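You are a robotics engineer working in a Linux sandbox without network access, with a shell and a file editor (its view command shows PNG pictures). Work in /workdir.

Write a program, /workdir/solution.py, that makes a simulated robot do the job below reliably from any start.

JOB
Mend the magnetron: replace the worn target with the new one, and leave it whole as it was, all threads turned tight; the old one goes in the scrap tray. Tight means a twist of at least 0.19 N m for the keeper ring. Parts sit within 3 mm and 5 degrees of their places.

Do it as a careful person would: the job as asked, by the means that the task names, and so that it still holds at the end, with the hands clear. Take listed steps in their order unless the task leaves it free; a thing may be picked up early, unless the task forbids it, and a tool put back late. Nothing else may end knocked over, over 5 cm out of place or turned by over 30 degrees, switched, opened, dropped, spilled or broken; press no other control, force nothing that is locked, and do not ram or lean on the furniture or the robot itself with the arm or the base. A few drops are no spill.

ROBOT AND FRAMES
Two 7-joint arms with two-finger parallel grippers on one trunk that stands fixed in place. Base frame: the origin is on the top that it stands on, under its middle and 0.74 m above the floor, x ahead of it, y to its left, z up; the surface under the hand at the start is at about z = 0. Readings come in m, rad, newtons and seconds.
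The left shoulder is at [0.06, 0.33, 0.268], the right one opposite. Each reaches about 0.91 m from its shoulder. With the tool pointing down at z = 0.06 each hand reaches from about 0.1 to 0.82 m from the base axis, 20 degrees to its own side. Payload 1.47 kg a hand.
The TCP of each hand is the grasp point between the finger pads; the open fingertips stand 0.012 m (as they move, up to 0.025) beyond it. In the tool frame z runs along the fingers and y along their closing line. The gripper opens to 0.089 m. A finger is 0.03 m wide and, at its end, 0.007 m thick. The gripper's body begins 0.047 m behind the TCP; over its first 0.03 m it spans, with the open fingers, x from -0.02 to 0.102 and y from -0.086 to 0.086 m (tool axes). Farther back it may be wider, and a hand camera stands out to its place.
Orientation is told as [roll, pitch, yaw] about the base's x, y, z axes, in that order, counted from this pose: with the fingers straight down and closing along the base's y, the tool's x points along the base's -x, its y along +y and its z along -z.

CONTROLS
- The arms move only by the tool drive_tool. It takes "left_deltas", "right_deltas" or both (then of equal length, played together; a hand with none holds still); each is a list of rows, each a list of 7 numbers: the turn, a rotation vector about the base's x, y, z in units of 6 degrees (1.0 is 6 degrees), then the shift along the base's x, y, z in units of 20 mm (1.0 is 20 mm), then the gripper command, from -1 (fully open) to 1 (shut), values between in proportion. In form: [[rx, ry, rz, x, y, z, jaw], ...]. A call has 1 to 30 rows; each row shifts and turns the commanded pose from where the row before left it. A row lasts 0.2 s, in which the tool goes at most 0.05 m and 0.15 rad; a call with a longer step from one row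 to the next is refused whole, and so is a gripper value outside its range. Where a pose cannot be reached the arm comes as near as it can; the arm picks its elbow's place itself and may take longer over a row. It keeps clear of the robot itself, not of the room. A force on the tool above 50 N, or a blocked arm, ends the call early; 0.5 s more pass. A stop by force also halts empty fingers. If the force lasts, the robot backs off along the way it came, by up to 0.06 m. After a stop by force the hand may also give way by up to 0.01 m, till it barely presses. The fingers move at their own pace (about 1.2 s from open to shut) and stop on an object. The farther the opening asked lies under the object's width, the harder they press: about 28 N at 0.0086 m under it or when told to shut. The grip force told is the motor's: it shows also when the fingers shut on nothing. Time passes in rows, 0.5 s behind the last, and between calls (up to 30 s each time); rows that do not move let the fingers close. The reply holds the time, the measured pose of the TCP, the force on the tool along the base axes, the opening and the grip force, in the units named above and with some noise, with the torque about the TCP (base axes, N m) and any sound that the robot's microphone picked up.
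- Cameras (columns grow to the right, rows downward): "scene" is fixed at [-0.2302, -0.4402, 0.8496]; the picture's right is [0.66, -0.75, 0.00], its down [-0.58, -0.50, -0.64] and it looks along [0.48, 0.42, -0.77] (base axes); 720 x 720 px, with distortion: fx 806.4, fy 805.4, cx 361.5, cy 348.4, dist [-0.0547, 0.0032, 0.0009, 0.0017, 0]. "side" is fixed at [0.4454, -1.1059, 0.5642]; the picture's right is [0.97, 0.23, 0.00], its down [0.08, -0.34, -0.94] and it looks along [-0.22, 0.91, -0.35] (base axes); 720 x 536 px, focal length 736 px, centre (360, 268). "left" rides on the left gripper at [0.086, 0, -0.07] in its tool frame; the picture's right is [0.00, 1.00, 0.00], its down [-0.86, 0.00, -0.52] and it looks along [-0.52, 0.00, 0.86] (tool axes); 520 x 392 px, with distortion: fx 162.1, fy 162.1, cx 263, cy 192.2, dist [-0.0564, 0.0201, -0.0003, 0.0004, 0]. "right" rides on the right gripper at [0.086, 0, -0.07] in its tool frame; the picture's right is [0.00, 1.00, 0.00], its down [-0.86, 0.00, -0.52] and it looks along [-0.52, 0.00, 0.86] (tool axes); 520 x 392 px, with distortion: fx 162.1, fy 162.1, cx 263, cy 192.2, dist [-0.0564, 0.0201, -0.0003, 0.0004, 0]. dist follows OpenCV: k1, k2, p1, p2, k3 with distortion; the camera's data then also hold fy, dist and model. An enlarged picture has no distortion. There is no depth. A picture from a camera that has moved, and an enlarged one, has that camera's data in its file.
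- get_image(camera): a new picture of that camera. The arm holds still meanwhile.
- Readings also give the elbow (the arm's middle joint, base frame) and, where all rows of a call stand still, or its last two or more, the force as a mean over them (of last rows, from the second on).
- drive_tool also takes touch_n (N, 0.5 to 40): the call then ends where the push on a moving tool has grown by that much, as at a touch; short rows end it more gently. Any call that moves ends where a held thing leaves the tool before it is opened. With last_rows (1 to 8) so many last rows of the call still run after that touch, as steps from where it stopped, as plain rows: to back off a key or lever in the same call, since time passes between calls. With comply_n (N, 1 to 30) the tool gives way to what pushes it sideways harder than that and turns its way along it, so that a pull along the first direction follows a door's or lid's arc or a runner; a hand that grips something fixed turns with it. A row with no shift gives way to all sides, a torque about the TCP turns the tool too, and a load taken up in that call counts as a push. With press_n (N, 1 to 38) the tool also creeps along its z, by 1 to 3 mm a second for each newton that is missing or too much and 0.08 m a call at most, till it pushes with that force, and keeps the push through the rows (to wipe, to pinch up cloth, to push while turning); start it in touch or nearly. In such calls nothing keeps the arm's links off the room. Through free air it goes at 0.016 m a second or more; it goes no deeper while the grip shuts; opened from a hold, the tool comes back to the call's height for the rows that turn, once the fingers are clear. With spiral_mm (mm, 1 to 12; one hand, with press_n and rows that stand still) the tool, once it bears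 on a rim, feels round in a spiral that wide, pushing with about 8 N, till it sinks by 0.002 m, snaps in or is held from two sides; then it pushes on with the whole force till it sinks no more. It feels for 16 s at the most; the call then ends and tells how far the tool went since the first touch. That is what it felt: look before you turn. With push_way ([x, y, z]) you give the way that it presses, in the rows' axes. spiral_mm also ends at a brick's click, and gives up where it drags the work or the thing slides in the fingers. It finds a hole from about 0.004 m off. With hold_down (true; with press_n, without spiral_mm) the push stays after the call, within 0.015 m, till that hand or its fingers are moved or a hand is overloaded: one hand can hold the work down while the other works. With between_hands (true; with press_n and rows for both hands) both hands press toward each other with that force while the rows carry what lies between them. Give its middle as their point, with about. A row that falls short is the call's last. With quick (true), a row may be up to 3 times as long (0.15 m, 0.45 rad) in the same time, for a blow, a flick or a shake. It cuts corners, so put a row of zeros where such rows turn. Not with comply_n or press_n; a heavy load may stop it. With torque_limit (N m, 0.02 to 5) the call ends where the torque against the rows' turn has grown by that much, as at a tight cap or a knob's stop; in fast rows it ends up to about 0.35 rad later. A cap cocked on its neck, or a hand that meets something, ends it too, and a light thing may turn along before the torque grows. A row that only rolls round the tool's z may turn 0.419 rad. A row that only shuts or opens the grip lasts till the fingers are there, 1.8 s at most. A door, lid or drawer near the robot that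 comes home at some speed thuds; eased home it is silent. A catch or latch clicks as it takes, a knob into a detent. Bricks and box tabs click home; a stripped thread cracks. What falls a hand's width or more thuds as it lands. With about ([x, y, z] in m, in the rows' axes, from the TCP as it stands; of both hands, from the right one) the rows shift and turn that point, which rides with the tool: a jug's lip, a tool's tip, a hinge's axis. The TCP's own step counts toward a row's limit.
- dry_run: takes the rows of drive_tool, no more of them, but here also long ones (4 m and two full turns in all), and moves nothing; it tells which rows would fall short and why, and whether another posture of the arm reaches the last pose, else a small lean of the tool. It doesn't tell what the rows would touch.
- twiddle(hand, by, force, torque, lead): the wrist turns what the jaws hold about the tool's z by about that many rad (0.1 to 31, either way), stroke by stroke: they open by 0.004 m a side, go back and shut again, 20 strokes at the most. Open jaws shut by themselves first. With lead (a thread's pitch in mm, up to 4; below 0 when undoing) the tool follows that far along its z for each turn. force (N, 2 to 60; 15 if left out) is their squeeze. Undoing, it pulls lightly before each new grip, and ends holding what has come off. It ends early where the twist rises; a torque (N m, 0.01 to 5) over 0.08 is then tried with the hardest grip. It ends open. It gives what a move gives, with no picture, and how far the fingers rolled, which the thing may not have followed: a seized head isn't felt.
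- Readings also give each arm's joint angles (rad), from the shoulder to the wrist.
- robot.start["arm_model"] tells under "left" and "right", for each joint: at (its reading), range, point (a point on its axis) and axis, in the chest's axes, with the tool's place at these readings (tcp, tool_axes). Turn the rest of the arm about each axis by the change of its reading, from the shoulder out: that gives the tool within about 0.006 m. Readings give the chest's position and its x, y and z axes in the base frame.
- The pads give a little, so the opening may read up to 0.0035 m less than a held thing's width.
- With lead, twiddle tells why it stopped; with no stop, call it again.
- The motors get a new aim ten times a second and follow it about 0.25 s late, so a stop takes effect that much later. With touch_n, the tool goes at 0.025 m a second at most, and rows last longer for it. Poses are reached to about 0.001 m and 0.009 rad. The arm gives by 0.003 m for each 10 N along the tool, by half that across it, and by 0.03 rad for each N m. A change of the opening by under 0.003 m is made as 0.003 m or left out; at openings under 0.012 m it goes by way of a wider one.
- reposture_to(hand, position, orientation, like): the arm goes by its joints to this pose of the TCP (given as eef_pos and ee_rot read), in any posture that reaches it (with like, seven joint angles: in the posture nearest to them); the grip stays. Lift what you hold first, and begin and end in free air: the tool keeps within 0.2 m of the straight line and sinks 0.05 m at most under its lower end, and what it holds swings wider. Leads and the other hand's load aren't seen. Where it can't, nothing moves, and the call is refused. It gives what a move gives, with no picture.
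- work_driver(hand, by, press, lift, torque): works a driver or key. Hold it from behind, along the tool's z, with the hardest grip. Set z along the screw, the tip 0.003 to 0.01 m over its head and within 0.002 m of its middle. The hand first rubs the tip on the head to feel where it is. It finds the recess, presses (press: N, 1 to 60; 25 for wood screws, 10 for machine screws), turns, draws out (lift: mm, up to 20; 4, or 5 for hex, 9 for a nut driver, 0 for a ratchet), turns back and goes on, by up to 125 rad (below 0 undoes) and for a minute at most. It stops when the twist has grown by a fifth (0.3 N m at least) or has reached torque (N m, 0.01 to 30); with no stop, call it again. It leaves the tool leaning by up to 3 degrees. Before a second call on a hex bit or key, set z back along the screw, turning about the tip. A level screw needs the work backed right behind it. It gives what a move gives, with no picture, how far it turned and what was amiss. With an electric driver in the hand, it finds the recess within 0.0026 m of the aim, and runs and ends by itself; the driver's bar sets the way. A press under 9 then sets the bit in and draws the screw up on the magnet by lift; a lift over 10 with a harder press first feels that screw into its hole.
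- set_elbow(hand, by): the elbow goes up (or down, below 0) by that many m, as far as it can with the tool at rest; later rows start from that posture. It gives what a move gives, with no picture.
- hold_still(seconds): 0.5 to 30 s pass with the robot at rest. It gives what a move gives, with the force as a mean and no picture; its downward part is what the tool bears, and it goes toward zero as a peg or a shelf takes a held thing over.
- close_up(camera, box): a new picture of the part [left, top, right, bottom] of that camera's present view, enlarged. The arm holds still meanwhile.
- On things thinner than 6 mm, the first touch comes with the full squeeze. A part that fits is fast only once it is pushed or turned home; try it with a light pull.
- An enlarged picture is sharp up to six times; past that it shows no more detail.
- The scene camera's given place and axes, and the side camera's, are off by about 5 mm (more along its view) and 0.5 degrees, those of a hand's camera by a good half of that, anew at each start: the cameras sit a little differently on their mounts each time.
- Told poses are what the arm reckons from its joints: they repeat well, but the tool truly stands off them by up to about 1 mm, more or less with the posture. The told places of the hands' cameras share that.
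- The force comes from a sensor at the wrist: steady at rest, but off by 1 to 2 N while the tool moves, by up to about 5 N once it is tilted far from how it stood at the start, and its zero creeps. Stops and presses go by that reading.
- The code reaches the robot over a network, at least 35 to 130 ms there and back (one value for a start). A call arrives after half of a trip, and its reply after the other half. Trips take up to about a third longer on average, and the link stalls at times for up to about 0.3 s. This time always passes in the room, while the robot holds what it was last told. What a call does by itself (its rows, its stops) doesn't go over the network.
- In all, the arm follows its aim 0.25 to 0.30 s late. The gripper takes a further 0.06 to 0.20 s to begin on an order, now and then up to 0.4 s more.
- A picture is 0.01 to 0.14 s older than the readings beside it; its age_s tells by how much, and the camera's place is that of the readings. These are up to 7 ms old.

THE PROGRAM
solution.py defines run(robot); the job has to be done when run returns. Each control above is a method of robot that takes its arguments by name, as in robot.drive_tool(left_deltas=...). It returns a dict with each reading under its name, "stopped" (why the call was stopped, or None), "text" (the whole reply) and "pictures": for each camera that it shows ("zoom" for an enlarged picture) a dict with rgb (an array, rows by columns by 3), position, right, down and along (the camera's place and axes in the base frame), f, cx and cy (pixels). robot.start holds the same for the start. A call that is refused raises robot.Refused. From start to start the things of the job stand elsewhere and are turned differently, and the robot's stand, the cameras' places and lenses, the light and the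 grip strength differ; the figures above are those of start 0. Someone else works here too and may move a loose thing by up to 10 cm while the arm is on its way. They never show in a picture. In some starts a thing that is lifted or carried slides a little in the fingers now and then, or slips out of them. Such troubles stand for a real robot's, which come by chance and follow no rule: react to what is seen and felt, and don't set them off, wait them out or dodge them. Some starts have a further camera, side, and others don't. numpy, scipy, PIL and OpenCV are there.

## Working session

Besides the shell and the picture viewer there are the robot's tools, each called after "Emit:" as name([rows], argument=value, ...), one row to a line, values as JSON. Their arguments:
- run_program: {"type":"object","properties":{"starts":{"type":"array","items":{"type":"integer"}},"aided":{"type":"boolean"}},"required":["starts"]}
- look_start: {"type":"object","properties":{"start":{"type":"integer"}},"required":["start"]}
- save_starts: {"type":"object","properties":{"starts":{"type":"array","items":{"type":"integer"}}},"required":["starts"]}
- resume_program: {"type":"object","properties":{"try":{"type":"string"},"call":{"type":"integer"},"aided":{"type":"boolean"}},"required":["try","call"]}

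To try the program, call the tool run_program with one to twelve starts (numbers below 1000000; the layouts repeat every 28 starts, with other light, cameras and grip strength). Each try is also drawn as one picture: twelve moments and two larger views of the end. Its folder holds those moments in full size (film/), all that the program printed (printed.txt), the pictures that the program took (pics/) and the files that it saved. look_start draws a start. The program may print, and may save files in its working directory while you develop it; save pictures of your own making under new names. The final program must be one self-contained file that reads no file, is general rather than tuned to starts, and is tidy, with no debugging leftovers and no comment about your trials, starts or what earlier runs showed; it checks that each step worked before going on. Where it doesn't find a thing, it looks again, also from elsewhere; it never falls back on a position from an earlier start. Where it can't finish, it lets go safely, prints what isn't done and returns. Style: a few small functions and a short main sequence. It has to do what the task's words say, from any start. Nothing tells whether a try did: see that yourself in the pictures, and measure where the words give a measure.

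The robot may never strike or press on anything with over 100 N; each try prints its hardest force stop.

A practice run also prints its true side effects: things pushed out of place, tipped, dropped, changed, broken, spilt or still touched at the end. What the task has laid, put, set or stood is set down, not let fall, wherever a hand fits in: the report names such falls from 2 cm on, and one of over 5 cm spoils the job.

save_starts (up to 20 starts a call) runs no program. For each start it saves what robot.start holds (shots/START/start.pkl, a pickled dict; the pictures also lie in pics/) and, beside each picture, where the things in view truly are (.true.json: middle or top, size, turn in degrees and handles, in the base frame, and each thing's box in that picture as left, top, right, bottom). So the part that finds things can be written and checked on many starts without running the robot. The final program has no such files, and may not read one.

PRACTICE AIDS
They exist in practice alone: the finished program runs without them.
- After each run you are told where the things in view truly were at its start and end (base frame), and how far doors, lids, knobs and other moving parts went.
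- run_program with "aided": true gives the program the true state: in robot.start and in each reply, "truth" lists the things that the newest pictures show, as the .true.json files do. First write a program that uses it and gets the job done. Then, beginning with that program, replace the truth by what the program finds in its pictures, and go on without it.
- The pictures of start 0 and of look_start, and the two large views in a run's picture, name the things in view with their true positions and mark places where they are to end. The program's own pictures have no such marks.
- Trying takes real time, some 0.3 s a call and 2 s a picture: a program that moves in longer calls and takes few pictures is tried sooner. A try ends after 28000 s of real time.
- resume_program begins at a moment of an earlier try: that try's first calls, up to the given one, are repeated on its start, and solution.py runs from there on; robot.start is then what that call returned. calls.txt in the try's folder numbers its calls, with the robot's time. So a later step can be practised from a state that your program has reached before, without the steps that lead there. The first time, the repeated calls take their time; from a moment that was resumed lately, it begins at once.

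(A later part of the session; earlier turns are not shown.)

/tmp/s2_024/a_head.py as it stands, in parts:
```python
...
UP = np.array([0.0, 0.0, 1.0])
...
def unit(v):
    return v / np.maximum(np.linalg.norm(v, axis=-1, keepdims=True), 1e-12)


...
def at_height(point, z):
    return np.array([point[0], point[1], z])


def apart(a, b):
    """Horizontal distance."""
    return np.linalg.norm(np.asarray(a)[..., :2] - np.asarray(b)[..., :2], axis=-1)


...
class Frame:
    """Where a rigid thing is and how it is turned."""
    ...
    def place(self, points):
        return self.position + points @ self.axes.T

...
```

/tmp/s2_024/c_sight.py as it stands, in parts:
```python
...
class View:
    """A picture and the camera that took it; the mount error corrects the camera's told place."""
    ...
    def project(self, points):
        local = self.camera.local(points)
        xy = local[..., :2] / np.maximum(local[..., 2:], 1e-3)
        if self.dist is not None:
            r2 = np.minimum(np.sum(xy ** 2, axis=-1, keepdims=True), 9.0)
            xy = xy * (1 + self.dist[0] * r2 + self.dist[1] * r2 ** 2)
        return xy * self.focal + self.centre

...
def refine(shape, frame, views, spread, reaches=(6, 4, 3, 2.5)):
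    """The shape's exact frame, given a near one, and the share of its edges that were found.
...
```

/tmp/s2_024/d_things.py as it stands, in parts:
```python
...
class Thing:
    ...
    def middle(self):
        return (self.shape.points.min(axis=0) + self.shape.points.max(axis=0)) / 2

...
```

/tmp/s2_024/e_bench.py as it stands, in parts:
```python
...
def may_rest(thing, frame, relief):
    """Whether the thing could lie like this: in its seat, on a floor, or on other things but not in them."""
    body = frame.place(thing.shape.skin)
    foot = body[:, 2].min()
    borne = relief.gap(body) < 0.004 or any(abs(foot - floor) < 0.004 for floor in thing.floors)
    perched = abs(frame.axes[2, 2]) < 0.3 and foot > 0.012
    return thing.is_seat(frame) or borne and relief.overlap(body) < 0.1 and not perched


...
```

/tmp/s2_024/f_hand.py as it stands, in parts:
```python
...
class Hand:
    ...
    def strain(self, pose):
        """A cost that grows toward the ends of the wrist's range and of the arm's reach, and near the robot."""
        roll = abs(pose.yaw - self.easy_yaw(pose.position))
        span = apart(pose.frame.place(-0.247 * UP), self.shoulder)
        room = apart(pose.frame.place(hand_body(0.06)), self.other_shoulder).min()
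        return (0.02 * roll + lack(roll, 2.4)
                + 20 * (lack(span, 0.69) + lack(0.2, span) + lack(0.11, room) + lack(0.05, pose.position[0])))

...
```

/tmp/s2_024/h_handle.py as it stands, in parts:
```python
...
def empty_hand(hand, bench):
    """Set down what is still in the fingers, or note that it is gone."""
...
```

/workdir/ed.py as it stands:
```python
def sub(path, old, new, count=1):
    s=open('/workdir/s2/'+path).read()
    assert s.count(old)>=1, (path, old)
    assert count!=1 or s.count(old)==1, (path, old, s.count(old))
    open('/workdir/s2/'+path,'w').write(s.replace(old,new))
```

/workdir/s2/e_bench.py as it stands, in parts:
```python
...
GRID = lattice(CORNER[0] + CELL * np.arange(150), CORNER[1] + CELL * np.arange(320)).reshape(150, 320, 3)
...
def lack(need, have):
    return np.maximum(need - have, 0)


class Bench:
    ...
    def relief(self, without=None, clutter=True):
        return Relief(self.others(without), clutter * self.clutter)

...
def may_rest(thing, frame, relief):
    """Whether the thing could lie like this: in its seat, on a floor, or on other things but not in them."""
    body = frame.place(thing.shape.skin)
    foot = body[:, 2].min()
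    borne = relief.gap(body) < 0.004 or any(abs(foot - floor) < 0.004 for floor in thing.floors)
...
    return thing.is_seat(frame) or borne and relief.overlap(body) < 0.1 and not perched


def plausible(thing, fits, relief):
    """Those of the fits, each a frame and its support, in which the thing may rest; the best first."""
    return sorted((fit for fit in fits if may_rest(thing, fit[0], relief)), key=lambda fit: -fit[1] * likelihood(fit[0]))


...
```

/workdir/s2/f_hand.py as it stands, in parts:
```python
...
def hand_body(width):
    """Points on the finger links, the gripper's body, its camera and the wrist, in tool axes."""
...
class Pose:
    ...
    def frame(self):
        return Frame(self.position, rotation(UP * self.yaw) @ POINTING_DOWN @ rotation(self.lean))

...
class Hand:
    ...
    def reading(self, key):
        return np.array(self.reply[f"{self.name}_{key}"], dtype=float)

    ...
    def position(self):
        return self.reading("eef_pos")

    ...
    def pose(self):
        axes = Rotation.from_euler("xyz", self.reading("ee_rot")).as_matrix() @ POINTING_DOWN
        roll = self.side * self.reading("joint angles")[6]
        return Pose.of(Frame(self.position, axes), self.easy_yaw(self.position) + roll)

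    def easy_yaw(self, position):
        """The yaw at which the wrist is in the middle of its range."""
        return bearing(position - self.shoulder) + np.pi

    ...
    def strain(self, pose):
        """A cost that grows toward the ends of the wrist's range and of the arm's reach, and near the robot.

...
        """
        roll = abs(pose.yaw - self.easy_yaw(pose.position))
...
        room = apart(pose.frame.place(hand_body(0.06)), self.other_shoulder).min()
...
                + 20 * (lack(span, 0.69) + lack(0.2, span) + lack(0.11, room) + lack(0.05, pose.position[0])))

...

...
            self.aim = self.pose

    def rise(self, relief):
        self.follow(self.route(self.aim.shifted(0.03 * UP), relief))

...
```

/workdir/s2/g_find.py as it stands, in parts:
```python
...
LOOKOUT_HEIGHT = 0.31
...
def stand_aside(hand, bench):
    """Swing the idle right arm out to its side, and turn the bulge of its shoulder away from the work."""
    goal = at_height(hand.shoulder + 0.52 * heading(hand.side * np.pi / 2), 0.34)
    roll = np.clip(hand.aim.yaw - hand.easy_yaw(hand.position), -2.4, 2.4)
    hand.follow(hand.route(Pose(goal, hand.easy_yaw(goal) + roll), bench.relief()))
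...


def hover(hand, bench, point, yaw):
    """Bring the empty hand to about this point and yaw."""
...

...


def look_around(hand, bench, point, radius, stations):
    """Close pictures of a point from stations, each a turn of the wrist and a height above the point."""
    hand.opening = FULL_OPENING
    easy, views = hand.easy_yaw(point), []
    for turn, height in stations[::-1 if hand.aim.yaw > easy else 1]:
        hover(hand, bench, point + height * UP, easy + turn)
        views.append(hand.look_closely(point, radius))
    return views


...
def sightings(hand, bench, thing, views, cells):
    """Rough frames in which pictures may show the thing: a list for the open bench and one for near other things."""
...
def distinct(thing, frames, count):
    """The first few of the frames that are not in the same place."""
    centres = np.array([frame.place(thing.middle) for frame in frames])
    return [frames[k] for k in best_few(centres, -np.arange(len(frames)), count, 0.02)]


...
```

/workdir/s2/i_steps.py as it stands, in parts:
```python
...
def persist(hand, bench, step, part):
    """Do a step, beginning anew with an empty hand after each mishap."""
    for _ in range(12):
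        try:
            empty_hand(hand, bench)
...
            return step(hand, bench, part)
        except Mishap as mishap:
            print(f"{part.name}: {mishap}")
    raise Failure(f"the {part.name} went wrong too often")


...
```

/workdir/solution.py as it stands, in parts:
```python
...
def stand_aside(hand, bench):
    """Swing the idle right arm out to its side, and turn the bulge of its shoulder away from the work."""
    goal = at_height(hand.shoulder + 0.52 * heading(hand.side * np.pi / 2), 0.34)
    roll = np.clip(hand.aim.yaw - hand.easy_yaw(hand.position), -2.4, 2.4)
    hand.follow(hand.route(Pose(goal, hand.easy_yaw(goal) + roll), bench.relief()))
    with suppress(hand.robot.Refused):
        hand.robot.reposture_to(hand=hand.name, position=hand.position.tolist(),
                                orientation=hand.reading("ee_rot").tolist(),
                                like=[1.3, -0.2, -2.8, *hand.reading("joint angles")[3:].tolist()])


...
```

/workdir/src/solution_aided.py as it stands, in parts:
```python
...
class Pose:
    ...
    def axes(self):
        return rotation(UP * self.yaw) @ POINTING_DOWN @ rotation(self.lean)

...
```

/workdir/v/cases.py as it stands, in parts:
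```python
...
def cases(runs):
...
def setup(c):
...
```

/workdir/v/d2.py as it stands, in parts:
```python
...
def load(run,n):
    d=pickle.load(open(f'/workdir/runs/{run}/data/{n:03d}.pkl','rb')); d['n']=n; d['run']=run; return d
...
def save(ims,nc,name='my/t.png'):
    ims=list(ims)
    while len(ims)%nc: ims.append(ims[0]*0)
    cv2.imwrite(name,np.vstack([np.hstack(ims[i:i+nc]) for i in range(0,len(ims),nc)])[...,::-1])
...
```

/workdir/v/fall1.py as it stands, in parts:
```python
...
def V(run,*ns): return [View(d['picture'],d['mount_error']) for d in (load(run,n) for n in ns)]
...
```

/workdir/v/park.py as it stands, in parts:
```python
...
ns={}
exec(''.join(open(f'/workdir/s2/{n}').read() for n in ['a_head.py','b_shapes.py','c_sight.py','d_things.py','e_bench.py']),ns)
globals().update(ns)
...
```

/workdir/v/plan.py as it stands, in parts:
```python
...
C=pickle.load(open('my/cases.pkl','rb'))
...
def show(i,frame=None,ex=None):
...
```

```bash
cd /workdir && cp -r s2 /tmp/s2_024 && python - <<'E'
import sys; sys.path.insert(0,'/workdir')
from ed import sub
sub('f_hand.py', '''        """A cost that grows toward the ends of the wrist's range and of the arm's reach, and near the robot."""
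        roll = abs(pose.yaw - self.easy_yaw(pose.position))
        span = apart(pose.frame.place(-0.247 * UP), self.shoulder)
        room = apart(pose.frame.place(hand_body(0.06)), self.other_shoulder).min()
        return (0.02 * roll + lack(roll, 2.4)
''', '''        """A cost that grows toward the ends of the wrist's range and of the arm's reach, and near the robot.

        A tool that points away from the shoulder brings the forearm down, so that costs too.
        """
        roll = abs(pose.yaw - self.easy_yaw(pose.position))
        arm = at_height(pose.frame.place(-0.247 * UP), 0) - self.shoulder
        span, outward = np.linalg.norm(arm), unit(arm) @ pose.frame.axes[:, 2]
        room = apart(pose.frame.place(hand_body(0.06)), self.other_shoulder).min()
        return (0.02 * roll + lack(roll, 2.4) + 5 * lack(outward, 0.25)
''')
sub('f_hand.py', '''    def rise(self, relief):
''', '''    def reposture(self, like):
        """Keep the tool's pose, in the posture nearest to these joint angles."""
        with suppress(self.robot.Refused):
            self.reply = self.robot.reposture_to(hand=self.name, position=self.position.tolist(),
                                                 orientation=self.reading("ee_rot").tolist(), like=like)
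            self.aim = self.pose

    def rise(self, relief):
''')
sub('g_find.py', '''    with suppress(hand.robot.Refused):
        hand.robot.reposture_to(hand=hand.name, position=hand.position.tolist(),
                                orientation=hand.reading("ee_rot").tolist(),
                                like=[1.3, -0.2, -2.8, *hand.reading("joint angles")[3:].tolist()])
''', '''    hand.reposture([1.3, -0.2, -2.8, *hand.reading("joint angles")[3:].tolist()])
''')
sub('g_find.py', '''def look_around(''', '''def straighten(hand, bench):
    """If the arm has got out of its usual posture, bring it back high over the bench."""
    _, _, upper_arm, _, forearm, wrist, _ = hand.reading("joint angles")
    if abs(upper_arm) > 1.8 or abs(forearm) > 2 or wrist < 0:
        point = np.array([0.3, 0.1, LOOKOUT_HEIGHT + 0.05])
        hover(hand, bench, point, hand.easy_yaw(point))
        hand.reposture([0.76, -0.6, 0.0, 2.2, 0.0, 1.3, 0.0])


def look_around(''')
sub('i_steps.py', '''            empty_hand(hand, bench)
            return step''', '''            empty_hand(hand, bench)
            straighten(hand, bench)
            return step''')
sub('e_bench.py', '''perched = abs(frame.axes[2, 2]) < 0.3 and foot > 0.012''', '''perched = abs(frame.axes[2, 2]) < 0.3 and foot > 0.008 + 1.3 * thing.middle[2]''')
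E
cat v/plan.py; cat v/cases.py | head -40
```

```text
from cases import *
exec(open('s2/h_handle.py').read())
C=pickle.load(open('my/cases.pkl','rb'))
class R: start=pickle.load(open('shots/0/start.pkl','rb'))
H=Hand(R,'left')
def show(i,frame=None,ex=None):
    c=C[i]; B,part,ctr=setup(c); relief=B.relief(part,clutter=False)
    if frame is None:
        views=V(c['run'],*c['pics'])
        spots=at_height(ctr,0)+lattice(steps(0.005,0.0025),steps(0.005,0.0025))
        fits=[refine(part.shape,f,views,[0.003]*3+[0.15,0.15,0 if part.round else .1],(8,6,4,3)) for f in resting_frames(part,views,spots,0.0025,relief)[:30]]
        frame,s=plausible(part,fits,relief)[0]; print('s',round(s,2),end=' ')
    part.put_at(frame); print(i,c['run'],part.name,fm(frame))
    relief=B.relief(part); opts=[]; t0=time.time()
    for g in product(around(36 if part.round else 2),LEANS,(0,0.006,-0.006,0.011,-0.011)):
        cost,pose=grasp_option(H,part,relief,*g)
        if np.isfinite(cost): opts.append((cost+H.strain(pose),pose,g))
    opts.sort(key=lambda o:o[0]); print('  grasps',len(opts),[(round(o[0],2),np.round(o[2],3).tolist(),np.round(o[1].lean,2).tolist()) for o in opts[:2]],round(time.time()-t0,1)); t0=time.time()
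    so=sorted(((c_+max(map(H.strain,l)),l) for c_,p,l in shove_options(H,B,part)),key=lambda o:o[0])
    print('  shoves',len(so),round(time.time()-t0,1))
    for c_,(a,b) in so[:3]: print('    ',round(c_,2),np.round(1000*a.frame.place(tip_length(0.)*UP)),'way',np.round(np.degrees(bearing(b.position-a.position))),'yaw',np.round(np.degrees(a.yaw)),np.round(a.lean,2))
    h=relief.tight; x0,y0=relief.cells(ctr-0.13); im=np.clip(h[x0:x0+260,y0:y0+260]**0.5*700,0,255).astype(np.uint8); im=np.dstack([im]*3)
    def dots(P,col):
        a,b=relief.cells(P); a,b=a-x0,b-y0; ok=(a>=0)&(a<260)&(b>=0)&(b<260); im[a[ok],b[ok]]=col
    dots(frame.place(part.shape.skin),(255,200,0))
    if opts: dots(opts[0][1].frame.place(fingers(part.width)),(0,255,0))
    if so:
        for p in so[0][1]: dots(p.frame.place(fingers(0.,0.)),(255,0,0))
    return label(cv2.resize(im[::-1,::-1].copy(),None,fx=1.4,fy=1.4),c['run'][4:])
if __name__=='__main__':
    save([show(21,Frame(np.array([.292,.149,.008]))),show(33,Frame(np.array([.196,-.237,0]))),show(34),show(24),show(11),show(13),show(38),show(29)],4)
from fall1 import *
import re
NAMES=['shutter','chimney','ground shield','keeper ring','worn target','new target']
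def cases(runs):
    for run in runs:
        if not os.path.exists(f'runs/{run}/bench.pkl'): continue
        lines=open(f'runs/{run}/log.txt').read().split('\n'); D=None
        for i,l in enumerate(lines):
            m=re.search(r'^==.*> find ('+'|'.join(NAMES)+')$',l)
            if not m: continue
            pics=[];ats=[];tag=l
            for k in lines[i+1:]:
                if k.startswith('=='): tag=k
                if k.startswith('->'): tag=l
                if k.startswith('==') and 'find' not in k or k.startswith('cands'): break
                if tag==l and ' pic ' in k: pics.append(int(k.split()[-1]))
                if tag==l and k.startswith('chose'): ats.append([float(v) for v in re.search(r'at \[(.*?)\]',k).group(1).split()])
            if len(pics)!=3: continue
            truth={}
            for n in range(1,pics[-1]+1):
                for t in load(run,n)['truth'] or []: truth[t['name']]=t
            yield dict(run=run,name=m.group(1),pics=pics,point=np.median(ats[-3:],axis=0),truth=truth)
def setup(c):
    B=bench_of(c['run']); part=None
    for p in B.parts:
        t=c['truth'][p.name]
        if p.name==c['name']: part=p; p.lost=True; continue
        ctr=np.array(t['centre']); ax=rotation(UP*np.radians(t['yaw']+180)) if not p.round else np.eye(3)
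        f=Frame(at_height(ctr-ax@p.middle,t['foot_top_z'][0]),ax)
        p.put_at(p.seat if np.linalg.norm(f.position-p.seat.position)<0.008 else f)
    return B,part,np.array(c['truth'][c['name']]['centre'])
if __name__=='__main__':
    C=list(cases(sorted(os.path.basename(r) for r in glob.glob('runs/0*_start*') if int(r[5:8])>=18)))
    pickle.dump(C,open('my/cases.pkl','wb'))
    for i,c in enumerate(C): t=c['truth'][c['name']]; print(i,c['run'],c['name'],c['pics'],np.round(c['point'],3),t['centre'],t['tilt'],t['foot_top_z'], 'dist',round(float(apart(c['point'],t['centre'])),3))
```

```bash
cd /workdir && cat v/fall1.py | head -40; cat > v/rank2.py <<'E'
import sys
from plan import *
def ranked(i):
    c=C[i]; B,part,ctr=setup(c); views=V(c['run'],*c['pics']); relief=B.relief(part,clutter=False); point=at_height(c['point'],0.01)
    spread = [0.003] * 3 + [0.15] * 2 + [0.0 if part.round else 0.1]
    fits=[refine(part.shape,f,views,spread,(8,6,4,3)) for fr in sightings(H,B,part,views,apart(GRID,point)<0.16) for f in fr[:100]]
    good=plausible(part,fits,relief); fr=distinct(part,[f for f,_ in good],6); sup={id(f):s for f,s in good}
    t=c['truth'][c['name']]
    hit=[k for k,f in enumerate(fr) if np.linalg.norm(f.place(part.middle)-ctr)<0.012]
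    print(i,c['run'][4:],c['name'],t['centre'],t['tilt'],'rank',hit,[(np.round(1000*f.place(part.middle)).astype(int).tolist(),round(np.degrees(f.tilt)),round(sup[id(f)],2)) for f in fr[:3]],flush=True)
    return fr
if __name__=='__main__':
    for i in map(int,sys.argv[1:]): ranked(i)
E
cd /workdir && (PYTHONPATH=v:. python v/rank2.py 49 51 60 & PYTHONPATH=v:. python v/rank2.py 50 62 63; wait)
```

```text
import os; os.environ['MODS']='a_head b_shapes c_sight d_things e_bench f_hand g_find'
from d2 import *
import time
def bench_of(run):
    b=pickle.load(open(f'runs/{run}/bench.pkl','rb')); B=Bench(); B.free,B.clutter=b['free'],b['clutter']
    B.magnetron.shape=BARE_MAGNETRON; B.stand.shape=STAND
    for t in (B.magnetron,B.tray,B.stand,*B.parts):
        t.put_at(Frame(*b['frames'][t.name]))
    for p in B.parts: p.seat=B.magnetron.frame@p.seat
    return B
def fm(f): return f"{np.round(1000*f.position,1)} ax {np.round(f.axes[:,2],2)}"
def V(run,*ns): return [View(d['picture'],d['mount_error']) for d in (load(run,n) for n in ns)]
if __name__=='__main__':
    run='018_start21'; B=bench_of(run); sh,ch,S=B.parts[:3]
    sh.put_at(Frame(np.array([.301,-.247,0]),rotation(UP*1.47))); ch.put_at(Frame(np.array([.22,-.17,0]))); S.lost=True
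    views=V(run,29,30,31); cells=apart(GRID,np.array([.127,-.096]))<0.14
    for o in B.rivals(S): cells&=apart(GRID,o.centre)>0.7*o.radius
    alone=signed_distance(B.relief(S).covered)>S.radius/2
    for region in (cells&alone,cells&~alone&(B.clutter==0)):
        t0=time.time(); F,sc=resting_frames(S,views,GRID[region],CELL,B.relief(S,False))
        for k in best_few(np.array([f.place(S.middle) for f in F]),sc,3,0.02): print(np.round(1000*F[k].place(S.middle)),fm(F[k]),round(sc[k],2))
        print(time.time()-t0)
    views=V(run,34,35); t0=time.time()
    spots=np.array([.175,-.195,0])+lattice(steps(0.015,0.0025),steps(0.015,0.0025))
    F,sc=resting_frames(S,views,spots,0.0025,B.relief(S,False))
    for k in np.argsort(-sc)[:6]:
        f,s=measure(S,F[k],views); print(round(sc[k],2),fm(F[k]),'->',fm(f),np.round(1000*f.place(S.middle),1),round(s,2))
    print(time.time()-t0)Traceback (most recent call last):
Traceback (most recent call last):
  File "/workdir/v/rank2.py", line 2, in <module>
    from plan import *
  File "/workdir/v/plan.py", line 1, in <module>
    from cases import *
  File "/workdir/v/cases.py", line 1, in <module>
    from fall1 import *
  File "/workdir/v/fall1.py", line 2, in <module>
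    from d2 import *
  File "/workdir/v/d2.py", line 3, in <module>
    for _f in os.environ.get('MODS','a_head b_shapes c_sight').split(): exec(compile(open(f'/workdir/s2/{_f}.py').read(),_f,'exec'))
                                                                        ~~~~^^^^^^^^^^^^^^^^^^^^^^^^^^^^^^^^^^^^^^^^^^^^^^^^^^^^^^^^
  File "a_head", line 12, in <module>
    if t['name']==name: return t
    ^^
ModuleNotFoundError: No module named 'cv2'
  File "/workdir/v/rank2.py", line 2, in <module>
    from plan import *
  File "/workdir/v/plan.py", line 1, in <module>
    from cases import *
  File "/workdir/v/cases.py", line 1, in <module>
    from fall1 import *
  File "/workdir/v/fall1.py", line 2, in <module>
    from d2 import *
  File "/workdir/v/d2.py", line 3, in <module>
    for _f in os.environ.get('MODS','a_head b_shapes c_sight').split(): exec(compile(open(f'/workdir/s2/{_f}.py').read(),_f,'exec'))
                                                                        ~~~~^^^^^^^^^^^^^^^^^^^^^^^^^^^^^^^^^^^^^^^^^^^^^^^^^^^^^^^^
  File "a_head", line 12, in <module>
    if t['name']==name: return t
    ^^
ModuleNotFoundError: No module named 'cv2'
```

```bash
cd /workdir && (python v/rank2.py 49 51 60 & python v/rank2.py 50 62 63; wait)
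```

```text
50 start37 chimney [0.246, 0.089, 0.046] 90 rank [0] [([247, 89, 45], 90, np.float64(0.63)), ([285, 46, 29], 95, np.float64(0.34)), ([231, 45, 31], 95, np.float64(0.34))]
49 start33 chimney [0.246, 0.178, 0.046] 90 rank [0] [([243, 177, 47], 88, np.float64(0.33)), ([313, 274, 33], 90, np.float64(0.32)), ([259, 226, 93], 43, np.float64(0.3))]
62 start53 new target [0.221, 0.058, 0.011] 0 rank [1] [([261, 130, 63], 3, np.float64(0.59)), ([221, 58, 10], 5, np.float64(0.58)), ([245, 227, 42], 47, np.float64(0.46))]
51 start46 shutter [0.316, -0.139, 0.005] 162 rank [1] [([232, -225, 15], 85, np.float64(0.55)), ([320, -135, 15], 4, np.float64(0.45)), ([412, -141, 15], 92, np.float64(0.49))]
63 start53 new target [0.221, 0.058, 0.011] 0 rank [1] [([263, 128, 63], 18, np.float64(0.57)), ([221, 57, 18], 36, np.float64(0.46)), ([280, 258, 35], 52, np.float64(0.45))]
60 start51 worn target [0.211, 0.114, 0.018] 66 rank [] [([223, 227, 37], 60, np.float64(0.61)), ([247, 227, 38], 60, np.float64(0.55)), ([109, 277, 15], 131, np.float64(0.52))]
```

```bash
cd /workdir && cat > v/p2.py <<'E'
from plan import *
def ax(i):
    t=C[i]['truth'][C[i]['name']]; return t
c=C[60]; print(ax(60), C[60]['truth']['scrap tray']); 
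save([show(50),show(49),show(62,Frame(np.array([.221,.058,.008])))],3)
E
python v/p2.py; cat v/crop.py | head -20; grep -n "^def save" -A6 v/d2.py; python - <<'E'
import pickle
C=pickle.load(open('/workdir/my/cases.pkl','rb'))
for i in (49,50,60,62): print(i,C[i]['run'],C[i]['pics'])
E
```

```text
{'name': 'worn target', 'centre': [0.211, 0.114, 0.018], 'size': [0.038, 0.038, 0.006], 'yaw': -125.0, 'tilt': 66, 'foot_top_z': [-0.004, 0.041]} {'name': 'scrap tray', 'centre': [0.215, 0.18, 0.013], 'size': [0.12, 0.12, 0.025], 'yaw': -90.0, 'tilt': 0, 'foot_top_z': [0.0, 0.025]}
s 0.63 50 024_start37 chimney [246.7  76.8  45.3] ax [0.04 1.   0.  ]
  grasps 50 [(np.float64(2.05), [3.142, 1.1, 0.0], [0.0, 1.1, -0.0]), (np.float64(2.13), [3.142, 1.1, -0.006], [0.0, 1.1, -0.0])] 0.1
  shoves 13 3.6
     3.1 [221. 135.  71.] way -60.0 yaw 210.0 [ 0.   1.1 -0. ]
     3.13 [293.  77.  77.] way 165.0 yaw 75.0 [ 0.    0.75 -0.  ]
     3.16 [303.  74.  77.] way 165.0 yaw 75.0 [-0.    0.75  0.  ]
s 0.43 49 024_start33 chimney [250.7 167.3  46.1] ax [-0.41  0.91  0.02]
  grasps 16 [(np.float64(2.55), [3.142, 1.1, -0.011], [0.0, 1.1, 0.0]), (np.float64(2.65), [2.967, 1.1, -0.006], [-0.21, 1.09, -0.0])] 0.1
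  shoves 15 3.9
     3.41 [283. 188.  63.] way -165.0 yaw 195.0 [ 0.  0. -0.]
     3.44 [283. 188.  63.] way -165.0 yaw 15.0 [ 0.  0. -0.]
     3.81 [250. 183.  80.] way -135.0 yaw 45.0 [-0.    0.75 -0.  ]
62 024_start53 new target [221.  58.   8.] ax [0. 0. 1.]
  grasps 44 [(np.float64(1.58), [2.269, -0.08, 0.011], [0.0, -0.08, 0.0]), (np.float64(1.64), [2.094, -0.08, 0.011], [0.0, -0.08, 0.0])] 0.2
  shoves 59 3.4
     1.41 [263.  34.  19.] way 150.0 yaw 240.0 [0.   0.75 0.  ]
     1.41 [255.  39.  19.] way 150.0 yaw 240.0 [0.   0.75 0.  ]
     1.41 [247.  43.  19.] way 150.0 yaw 240.0 [0.   0.75 0.  ]
# crop.py name size run:pic ...   crops round the true place of the named thing ('-' = per item: run:pic:name)
import sys,pickle,numpy as np,cv2
ns={}
exec(''.join(open(f'/workdir/s2/{n}').read() for n in ['a_head.py','b_shapes.py','c_sight.py']),ns)
globals().update(ns)
size=int(sys.argv[1]); ncol=int(sys.argv[2]); ims=[]
for a in sys.argv[3:]:
    run,n,xyz=a.split(':'); p=np.array([float(v) for v in xyz.split(',')])
    d=pickle.load(open(f'/workdir/runs/{run}/data/{int(n):03d}.pkl','rb')); v=View(d['picture'],d['mount_error'])
    c=v.project(p); r=0.07*v.focal[0]/np.linalg.norm(p-v.camera.position); k=size/(2*r)
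    im=cv2.warpAffine(v.rgb.astype(np.uint8)[...,::-1].copy(),np.array([[k,0,size/2-k*c[0]],[0,k,size/2-k*c[1]]]),(size,size),flags=cv2.INTER_CUBIC)
    cv2.putText(im,f'{run[4:]}:{n}',(4,14),0,0.5,(0,255,255)); ims.append(im)
while len(ims)%ncol: ims.append(0*ims[0])
cv2.imwrite('/workdir/my/t.png',np.vstack([np.hstack(ims[k:k+ncol]) for k in range(0,len(ims),ncol)]))
23:def save(ims,nc,name='my/t.png'):
24-    ims=list(ims)
25-    while len(ims)%nc: ims.append(ims[0]*0)
26-    cv2.imwrite(name,np.vstack([np.hstack(ims[i:i+nc]) for i in range(0,len(ims),nc)])[...,::-1])
27-def ortho(v,c,half,res):
28-    g=np.arange(-half,half,res); P=np.stack(np.meshgrid(c[0]-g,c[1]-g,[c[2]],indexing='ij'),-1)[:,:,0]
29-    return sample(v.rgb,v.project(P)).astype(np.uint8)
49 024_start33 [18, 19, 20]
50 024_start37 [18, 19, 20]
60 024_start51 [41, 42, 43]
62 024_start53 [45, 46, 47]
```

```bash
cd /workdir && awk '/INJECT new target/{f=1} f' runs/024_start53/log.txt | grep -v "^   #" | grep -v "^measure.*s=0\.[0-3]" | cut -c1-230 | head -70
```

```text
!! INJECT new target 3 10
!! FORCED SHOVE
!! put Mishap it slipped out of the fingers
!! fit Mishap it slipped out of the fingers
== empty_hand
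== fit new target
== fit new target > pick
== fit new target > pick > shove
== fit new target > pick > shove > find new target
chose cost 0.00 strain 0.02 of 143 at [0.2331 0.0834 0.21  ] yaw 0.98 lean [0. 0. 0.]
chose cost 0.00 strain 0.00 of 143 at [0.2331 0.0834 0.21  ] yaw 2.18 lean [0. 0. 0.]
chose cost 0.00 strain 0.02 of 143 at [0.2331 0.0834 0.21  ] yaw 3.38 lean [ 0.  0. -0.]
cands 1577 [264.6 232.6 39.5] tilt 45.8 turn 169.4; [244.6 232.6 39.5] tilt 45.8 turn 169.4; [284.6 227.6 39.5] tilt 45.8 turn 169.4;
cands 1422 [264.6 222.6 39.5] tilt 45.8 turn 169.4; [244.6 222.6 39.5] tilt 45.8 turn 169.4; [285.0 31.6 19.1] tilt 90.0 turn 180.0;
== fit new target > pick > shove > find new target > examine [260.6 130.1 59.4] tilt 2.8 turn -160.6
chose cost 0.00 strain 0.02 of 143 at [0.2607 0.1302 0.1727] yaw 3.26 lean [0. 0. 0.]
chose cost 0.00 strain 0.02 of 143 at [0.2607 0.1302 0.1727] yaw 1.46 lean [0. 0. 0.]
measure new target: [261.5 130.0 59.3] tilt 2.8 turn -160.6 s=0.53 d=(1.0 -0.2 -0.1) | true [0.221, 0.058, 0.011] z[0.008, 0.014] yaw -115.0 tilt 0
measure new target: [260.4 129.5 54.7] tilt 0.0 turn 0.0 s=0.52 d=(-2.9 1.9 -7.0) | true [0.221, 0.058, 0.011] z[0.008, 0.014] yaw -115.0 tilt 0
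measure new target: [261.9 127.9 61.1] tilt 16.9 turn 159.7 s=0.43 d=(-0.9 1.5 -6.0) | true [0.221, 0.058, 0.011] z[0.008, 0.014] yaw -115.0 tilt 0
measure new target: [262.4 129.2 62.9] tilt 22.9 turn 120.0 s=0.47 d=(-2.2 2.2 -6.2) | true [0.221, 0.058, 0.011] z[0.008, 0.014] yaw -115.0 tilt 0
measure new target: [260.0 130.0 59.2] tilt 16.5 turn 80.3 s=0.49 d=(-4.5 -0.4 -9.9) | true [0.221, 0.058, 0.011] z[0.008, 0.014] yaw -115.0 tilt 0
measure new target: [260.3 129.5 59.6] tilt 14.2 turn 0.9 s=0.49 d=(-5.4 -4.5 -7.5) | true [0.221, 0.058, 0.011] z[0.008, 0.014] yaw -115.0 tilt 0
measure new target: [264.0 129.7 69.9] tilt 46.6 turn 85.8 s=0.40 d=(-1.8 -0.7 -3.8) | true [0.221, 0.058, 0.011] z[0.008, 0.014] yaw -115.0 tilt 0
-> examine [261.5 130.0 59.3] tilt 2.8 turn -160.6 mount [-1.   2.3 -0.4  2.5  5.6  3.8]
chose cost 1.23 strain 0.01 of 589 at [0.2147 0.1174 0.0873] yaw 1.83 lean [0. 0. 0.]
== fit new target > pick > approach
== fit new target > pick > approach > find new target
chose cost 0.00 strain 0.02 of 143 at [0.3166 0.1451 0.21  ] yaw 1.32 lean [0. 0. 0.]
chose cost 0.11 strain 0.00 of 143 at [0.3166 0.1451 0.21  ] yaw 2.52 lean [0. 0. 0.]
chose cost 0.14 strain 0.02 of 143 at [0.3166 0.1451 0.21  ] yaw 3.72 lean [0. 0. 0.]
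cands 1129 [260.4 252.6 34.7] tilt 45.8 turn -169.4; [285.4 252.6 39.5] tilt 45.8 turn -169.4; [338.2 300.9 19.1] tilt 90.0 turn -75.0;
cands 1310 [263.7 3.0 39.5] tilt 45.8 turn 148.2; [260.0 130.0 61.6] tilt 0.0 turn 0.0; [333.4 300.0 19.1] tilt 90.0 turn -90.0;
== fit new target > pick > approach > find new target > examine [261.7 128.8 59.6] tilt 18.1 turn 44.0
chose cost 0.00 strain 0.02 of 143 at [0.2625 0.1282 0.1728] yaw 3.26 lean [0. 0. 0.]
chose cost 0.00 strain 0.02 of 143 at [0.2625 0.1282 0.1728] yaw 1.46 lean [0. 0. 0.]
measure new target: [259.7 130.6 57.7] tilt 18.1 turn 44.0 s=0.50 d=(-1.9 1.8 -1.9) | true [0.221, 0.058, 0.011] z[0.008, 0.014] yaw -115.0 tilt 0
measure new target: [262.4 130.1 57.7] tilt 0.0 turn 0.0 s=0.54 d=(-0.1 1.9 -3.9) | true [0.221, 0.058, 0.011] z[0.008, 0.014] yaw -115.0 tilt 0
measure new target: [261.8 130.1 60.0] tilt 17.0 turn 119.5 s=0.50 d=(-2.1 2.6 -9.2) | true [0.221, 0.058, 0.011] z[0.008, 0.014] yaw -115.0 tilt 0
measure new target: [261.6 128.2 60.6] tilt 17.8 turn 1.1 s=0.46 d=(-6.0 -3.8 -7.5) | true [0.221, 0.058, 0.011] z[0.008, 0.014] yaw -115.0 tilt 0
measure new target: [260.7 129.9 59.8] tilt 18.2 turn 80.1 s=0.49 d=(-3.1 1.5 -9.4) | true [0.221, 0.058, 0.011] z[0.008, 0.014] yaw -115.0 tilt 0
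measure new target: [264.5 129.3 69.5] tilt 47.9 turn 85.4 s=0.43 d=(-0.7 0.9 -4.0) | true [0.221, 0.058, 0.011] z[0.008, 0.014] yaw -115.0 tilt 0
-> examine [262.4 130.1 57.7] tilt 0.0 turn 0.0 mount [-1.   2.3 -0.4  2.5  5.6  3.8]
chose cost 1.38 strain 0.01 of 468 at [0.2624 0.1301 0.0856] yaw 1.75 lean [ 0.  0. -0.] [3.316 0.    0.   ]
measure new target: [260.6 129.5 55.2] tilt 0.0 turn 0.0 s=0.65 d=(-1.9 -0.6 -2.5) | true [0.221, 0.058, 0.011] z[0.008, 0.014] yaw -115.0 tilt 0
!! approach Mishap the hand cannot get there
!! pick Mishap the hand cannot get there
!! fit Mishap the hand cannot get there
== empty_hand
== fit new target
== fit new target > pick
== fit new target > pick > approach
!! approach Mishap the hand cannot get there
!! pick Mishap the hand cannot get there
!! fit Mishap the hand cannot get there
== empty_hand
== fit new target
== fit new target > pick
== fit new target > pick > approach
!! approach Mishap the hand cannot get there
!! pick Mishap the hand cannot get there
!! fit Mishap the hand cannot get there
== empty_hand
== fit new target
== fit new target > pick
== fit new target > pick > shove
!! shove Mishap the hand cannot get there
!! pick Mishap the hand cannot get there
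!! fit Mishap the hand cannot get there
== empty_hand
```

```bash
cd /workdir && cat > v/exstat.py <<'E'
import re,glob,sys,numpy as np,collections
S=collections.defaultdict(list)
for f in sorted(glob.glob('runs/0*_start*/log.txt')):
    if int(f[5:8])<int(sys.argv[1]): continue
    M=[]
    for l in open(f):
        if l.startswith('=='): tag=l
        m=re.match(r'measure (.*?): (\[.*?\] tilt \S+ turn \S+) s=(\S+) d=.*?(?:true (\[.*?\]) z(\[.*?\]) yaw \S+ tilt (\S+))?$',l.strip())
        if m:
            M.append(m)
            if 'confirm' in tag and m.group(1)=='new target': S['seated new',True].append((float(m.group(3)),f[5:16]))
        if l.startswith('-> examine') and 'None' not in l:
            key=re.search(r'(\[.*?\] tilt \S+ turn \S+)',l).group(1)
            m=next(x for x in M[::-1] if x.group(2)==key)
            if not m.group(4): continue
            p=np.array(key[1:key.index(']')].split(),float)/1000; t=np.array(eval(m.group(4)))
            ok=np.linalg.norm(p[:2]-t[:2])<(0.06 if m.group(1)=='shutter' else 0.03)
            S[m.group(1),bool(ok)].append((float(m.group(3)),f[5:16]))
for k in sorted(S):
    v=sorted(S[k]); print(k,len(v),v[:5] if not k[1] else [x[0] for x in v[:12]],'median',v[len(v)//2][0])
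E
python v/exstat.py 21
```

```text
('chimney', True) 8 [0.51, 0.56, 0.66, 0.68, 0.7, 0.75, 0.78, 0.79] median 0.7
('ground shield', True) 10 [0.71, 0.74, 0.76, 0.77, 0.79, 0.8, 0.8, 0.8, 0.81, 0.84] median 0.8
('keeper ring', False) 1 [(0.8, '024_start66')] median 0.8
('keeper ring', True) 10 [0.73, 0.74, 0.79, 0.79, 0.81, 0.81, 0.86, 0.86, 0.86, 0.88] median 0.81
('new target', False) 4 [(0.51, '023_start50'), (0.52, '023_start50'), (0.53, '024_start53'), (0.54, '024_start53')] median 0.53
('new target', True) 3 [0.61, 0.64, 0.69] median 0.64
('new target on its stand', True) 37 [0.66, 0.69, 0.71, 0.72, 0.74, 0.74, 0.74, 0.74, 0.74, 0.74, 0.75, 0.75] median 0.78
('scrap tray', True) 107 [0.6, 0.61, 0.61, 0.61, 0.62, 0.62, 0.62, 0.63, 0.63, 0.63, 0.63, 0.63] median 0.69
('seated new', True) 23 [0.5, 0.54, 0.59, 0.61, 0.62, 0.63, 0.64, 0.65, 0.67, 0.69, 0.69, 0.71] median 0.71
('shutter', True) 13 [0.67, 0.76, 0.77, 0.78, 0.8, 0.8, 0.83, 0.83, 0.85, 0.86, 0.86, 0.89] median 0.83
('worn target', False) 8 [(0.53, '023_start32'), (0.54, '023_start32'), (0.54, '023_start32'), (0.57, '023_start32'), (0.58, '023_start32')] median 0.58
('worn target', True) 4 [0.71, 0.75, 0.86, 0.88] median 0.86
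```

```bash
cd /workdir && python - <<'E'
import re,glob
out=[]
for f in sorted(glob.glob('runs/02[1-4]_start*/log.txt')):
    pics=[]
    for l in open(f):
        if l.startswith('=='): tag=l
        if ' pic ' in l: pics.append(int(l.split()[-1]))
        if l.startswith('measure new target:') and 'confirm' in tag:
            out.append((float(re.search(r's=(\S+)',l).group(1)),f[5:16].rstrip('/'),pics[-2:],l.strip()[20:]))
for o in sorted(out): print(o)
E
grep -n "pic\|-> examine" runs/024_start53/log.txt | sed -n '44,62p' | cut -c1-100
```

```text
(0.5, '022_start21', [39, 40], '[210.3 -20.6 61.1] tilt 0.0 turn 0.2 s=0.50 d=(-0.2 -0.8 -0.2) | true [0.21, -0.02, 0.063] z[0.06, 0.066] yaw -116.0 tilt 0')
(0.54, '022_start26', [39, 40], '[209.7 30.1 61.7] tilt 0.0 turn 0.4 s=0.54 d=(-0.1 -0.8 0.4) | true [0.21, 0.03, 0.063] z[0.06, 0.066] yaw -70.0 tilt 0')
(0.59, '023_start35', [42, 43], '[209.6 -120.0 60.7] tilt 0.0 turn 0.1 s=0.59 d=(-0.1 -0.1 -2.3) | true [0.21, -0.12, 0.063] z[0.06, 0.066] yaw -111.0 tilt 0')
(0.61, '022_start7', [39, 40], '[210.3 -121.0 60.7] tilt 2.2 turn -0.0 s=0.61 d=(-0.3 -0.5 -0.6) | true [0.21, -0.12, 0.063] z[0.06, 0.066] yaw -109.0 tilt 0')
(0.62, '022_start25', [39, 40], '[260.2 129.7 60.8] tilt 2.2 turn -0.3 s=0.62 d=(0.1 -0.1 -0.5) | true [0.26, 0.13, 0.063] z[0.06, 0.066] yaw -97.0 tilt 0')
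(0.63, '022_start19', [46, 47], '[259.2 230.6 59.5] tilt 0.0 turn -0.1 s=0.63 d=(-0.9 0.5 -1.8) | true [0.26, 0.23, 0.063] z[0.06, 0.066] yaw -117.0 tilt 0')
(0.64, '022_start2', [39, 40], '[210.8 -19.9 59.9] tilt 0.9 turn -0.3 s=0.64 d=(-0.5 -0.2 -1.4) | true [0.21, -0.02, 0.063] z[0.06, 0.066] yaw -67.0 tilt 0')
(0.65, '024_start66', [70, 71], '[209.8 -20.1 59.7] tilt 0.0 turn -0.4 s=0.65 d=(0.1 0.1 -3.3) | true [0.21, -0.02, 0.063] z[0.06, 0.066] yaw -103.0 tilt 0')
(0.67, '024_start48', [80, 81], '[259.3 229.7 60.5] tilt 0.0 turn 0.2 s=0.67 d=(-0.5 0.2 -2.5) | true [0.26, 0.23, 0.063] z[0.06, 0.066] yaw -71.0 tilt 0')
(0.69, '023_start39', [53, 54], '[210.5 -69.9 59.9] tilt 0.8 turn 0.2 s=0.69 d=(-0.3 0.6 -3.1) | true [0.21, -0.07, 0.063] z[0.06, 0.066] yaw -109.0 tilt 0')
(0.69, '024_start62', [46, 47], '[260.6 230.3 59.3] tilt 0.0 turn -0.1 s=0.69 d=(-0.8 -0.3 -3.7) | true [0.26, 0.23, 0.063] z[0.06, 0.066] yaw -118.0 tilt 0')
(0.71, '022_start26', [44, 45], '[209.9 30.5 60.4] tilt 0.0 turn 0.4 s=0.71 d=(0.1 -0.4 -0.9) | true [0.21, 0.03, 0.063] z[0.06, 0.066] yaw -70.0 tilt 0')
(0.71, '022_start27', [39, 40], '[209.3 -69.6 60.5] tilt 0.0 turn 0.0 s=0.71 d=(-0.2 0.2 -0.8) | true [0.21, -0.07, 0.063] z[0.06, 0.066] yaw -57.0 tilt 0')
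(0.71, '023_start44', [39, 40], '[159.2 -169.8 60.4] tilt 0.0 turn -0.4 s=0.71 d=(-0.0 0.2 -2.6) | true [0.16, -0.17, 0.063] z[0.06, 0.066] yaw -1.0 tilt 0')
(0.71, '024_start32', [60, 61], '[209.7 -120.2 59.8] tilt 0.0 turn -0.3 s=0.71 d=(-0.1 -0.0 -3.2) | true [0.21, -0.12, 0.063] z[0.06, 0.066] yaw -103.0 tilt 0')
(0.73, '022_start20', [39, 40], '[259.0 229.6 59.6] tilt 0.8 turn 0.0 s=0.73 d=(-0.8 0.3 -1.7) | true [0.26, 0.23, 0.063] z[0.06, 0.066] yaw -72.0 tilt 0')
(0.74, '022_start25', [44, 45], '[260.8 129.9 60.3] tilt 0.9 turn -0.3 s=0.74 d=(0.6 0.2 -1.0) | true [0.26, 0.13, 0.063] z[0.06, 0.066] yaw -97.0 tilt 0')
(0.75, '022_start16', [39, 40], '[160.1 -169.3 59.2] tilt 1.4 turn -0.7 s=0.75 d=(0.1 0.9 -2.1) | true [0.16, -0.17, 0.063] z[0.06, 0.066] yaw -3.0 tilt 0')
(0.76, '022_start22', [39, 40], '[261.2 229.7 59.9] tilt 0.0 turn 0.2 s=0.76 d=(-0.5 -0.1 -1.4) | true [0.26, 0.23, 0.063] z[0.06, 0.066] yaw -86.0 tilt 0')
(0.77, '022_start24', [39, 40], '[209.6 -19.9 60.5] tilt 0.6 turn 0.4 s=0.77 d=(-0.4 0.3 -0.8) | true [0.21, -0.02, 0.063] z[0.06, 0.066] yaw -75.0 tilt 0')
(0.78, '024_start28', [72, 73], '[209.8 -19.9 60.2] tilt 0.8 turn 0.3 s=0.78 d=(-0.2 0.4 -2.8) | true [0.21, -0.02, 0.063] z[0.06, 0.066] yaw -67.0 tilt 0')
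(0.82, '022_start7', [44, 45], '[210.4 -120.8 60.3] tilt 0.8 turn -0.0 s=0.82 d=(-0.2 -0.3 -1.0) | true [0.21, -0.12, 0.063] z[0.06, 0.066] yaw -109.0 tilt 0')
(0.84, '022_start4', [39, 40], '[209.7 -120.4 60.6] tilt 0.6 turn 0.1 s=0.84 d=(-0.4 -0.1 -0.7) | true [0.21, -0.12, 0.063] z[0.06, 0.066] yaw -101.0 tilt 0')
205:== take_off ground shield > pick
206:== take_off ground shield > pick > approach
210:   #122 pic 27
212:== take_off ground shield > pick > close_on
220:== take_off ground shield > pick > check_hold
221:   #130 pic 28
228:   #133 pic 29
236:   #139 pic 30
339:== take_off keeper ring > pick
340:== take_off keeper ring > pick > approach
343:   #239 pic 31
345:== take_off keeper ring > pick > close_on
354:== take_off keeper ring > pick > check_hold
355:   #248 pic 32
362:   #251 pic 33
371:   #258 pic 34
378:   #261 pic 35
382:   #265 pic 36
392:-> examine [266.1 328.8 0.2] tilt 0.0 turn 0.0 mount [-1.   2.3 -0.4  2.5  5.6  3.8]
```

```bash
cd /workdir && grep -n "pic\|examine" runs/024_start53/log.txt | grep -A3 "examine \[260.6" | cut -c1-100; cat > v/crop2.py <<'E'
# crop2.py size ncol half run:pic:x,y,z
import sys,pickle,numpy as np,cv2
exec(''.join(open(f'/workdir/s2/{n}').read() for n in ['a_head.py','b_shapes.py','c_sight.py']))
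size=int(sys.argv[1]); ncol=int(sys.argv[2]); half=float(sys.argv[3]); ims=[]
for a in sys.argv[4:]:
    run,n,xyz=a.split(':'); p=np.array([float(v) for v in xyz.split(',')])
    d=pickle.load(open(f'/workdir/runs/{run}/data/{int(n):03d}.pkl','rb')); v=View(d['picture'],d['mount_error'])
    c=v.project(p); r=half*v.focal[0]/np.linalg.norm(p-v.camera.position); k=size/(2*r)
    im=cv2.warpAffine(v.rgb.astype(np.uint8)[...,::-1].copy(),np.array([[k,0,size/2-k*c[0]],[0,k,size/2-k*c[1]]]),(size,size),flags=cv2.INTER_CUBIC)
    cv2.putText(im,f'{run[4:]}:{n}',(4,14),0,0.5,(0,255,255)); ims.append(im)
while len(ims)%ncol: ims.append(0*ims[0])
cv2.imwrite('/workdir/my/t.png',np.vstack([np.hstack(ims[k:k+ncol]) for k in range(0,len(ims),ncol)]))
E
python v/crop2.py 300 4 0.035 022_start21:39:.21,-.02,.063 022_start21:40:.21,-.02,.063 022_start26:39:.21,.03,.063 022_start26:40:.21,.03,.063 022_start4:39:.21,-.12,.063 022_start4:40:.21,-.12,.063 024_start53:48:.26,.13,.063 024_start53:49:.26,.13,.063
```

```text
488:== fit new target > pick > shove > find new target > examine [260.6 130.1 59.4] tilt 2.8 turn -1
491:   #322 pic 48
494:   #325 pic 49
504:-> examine [261.5 130.0 59.3] tilt 2.8 turn -160.6 mount [-1.   2.3 -0.4  2.5  5.6  3.8]
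```

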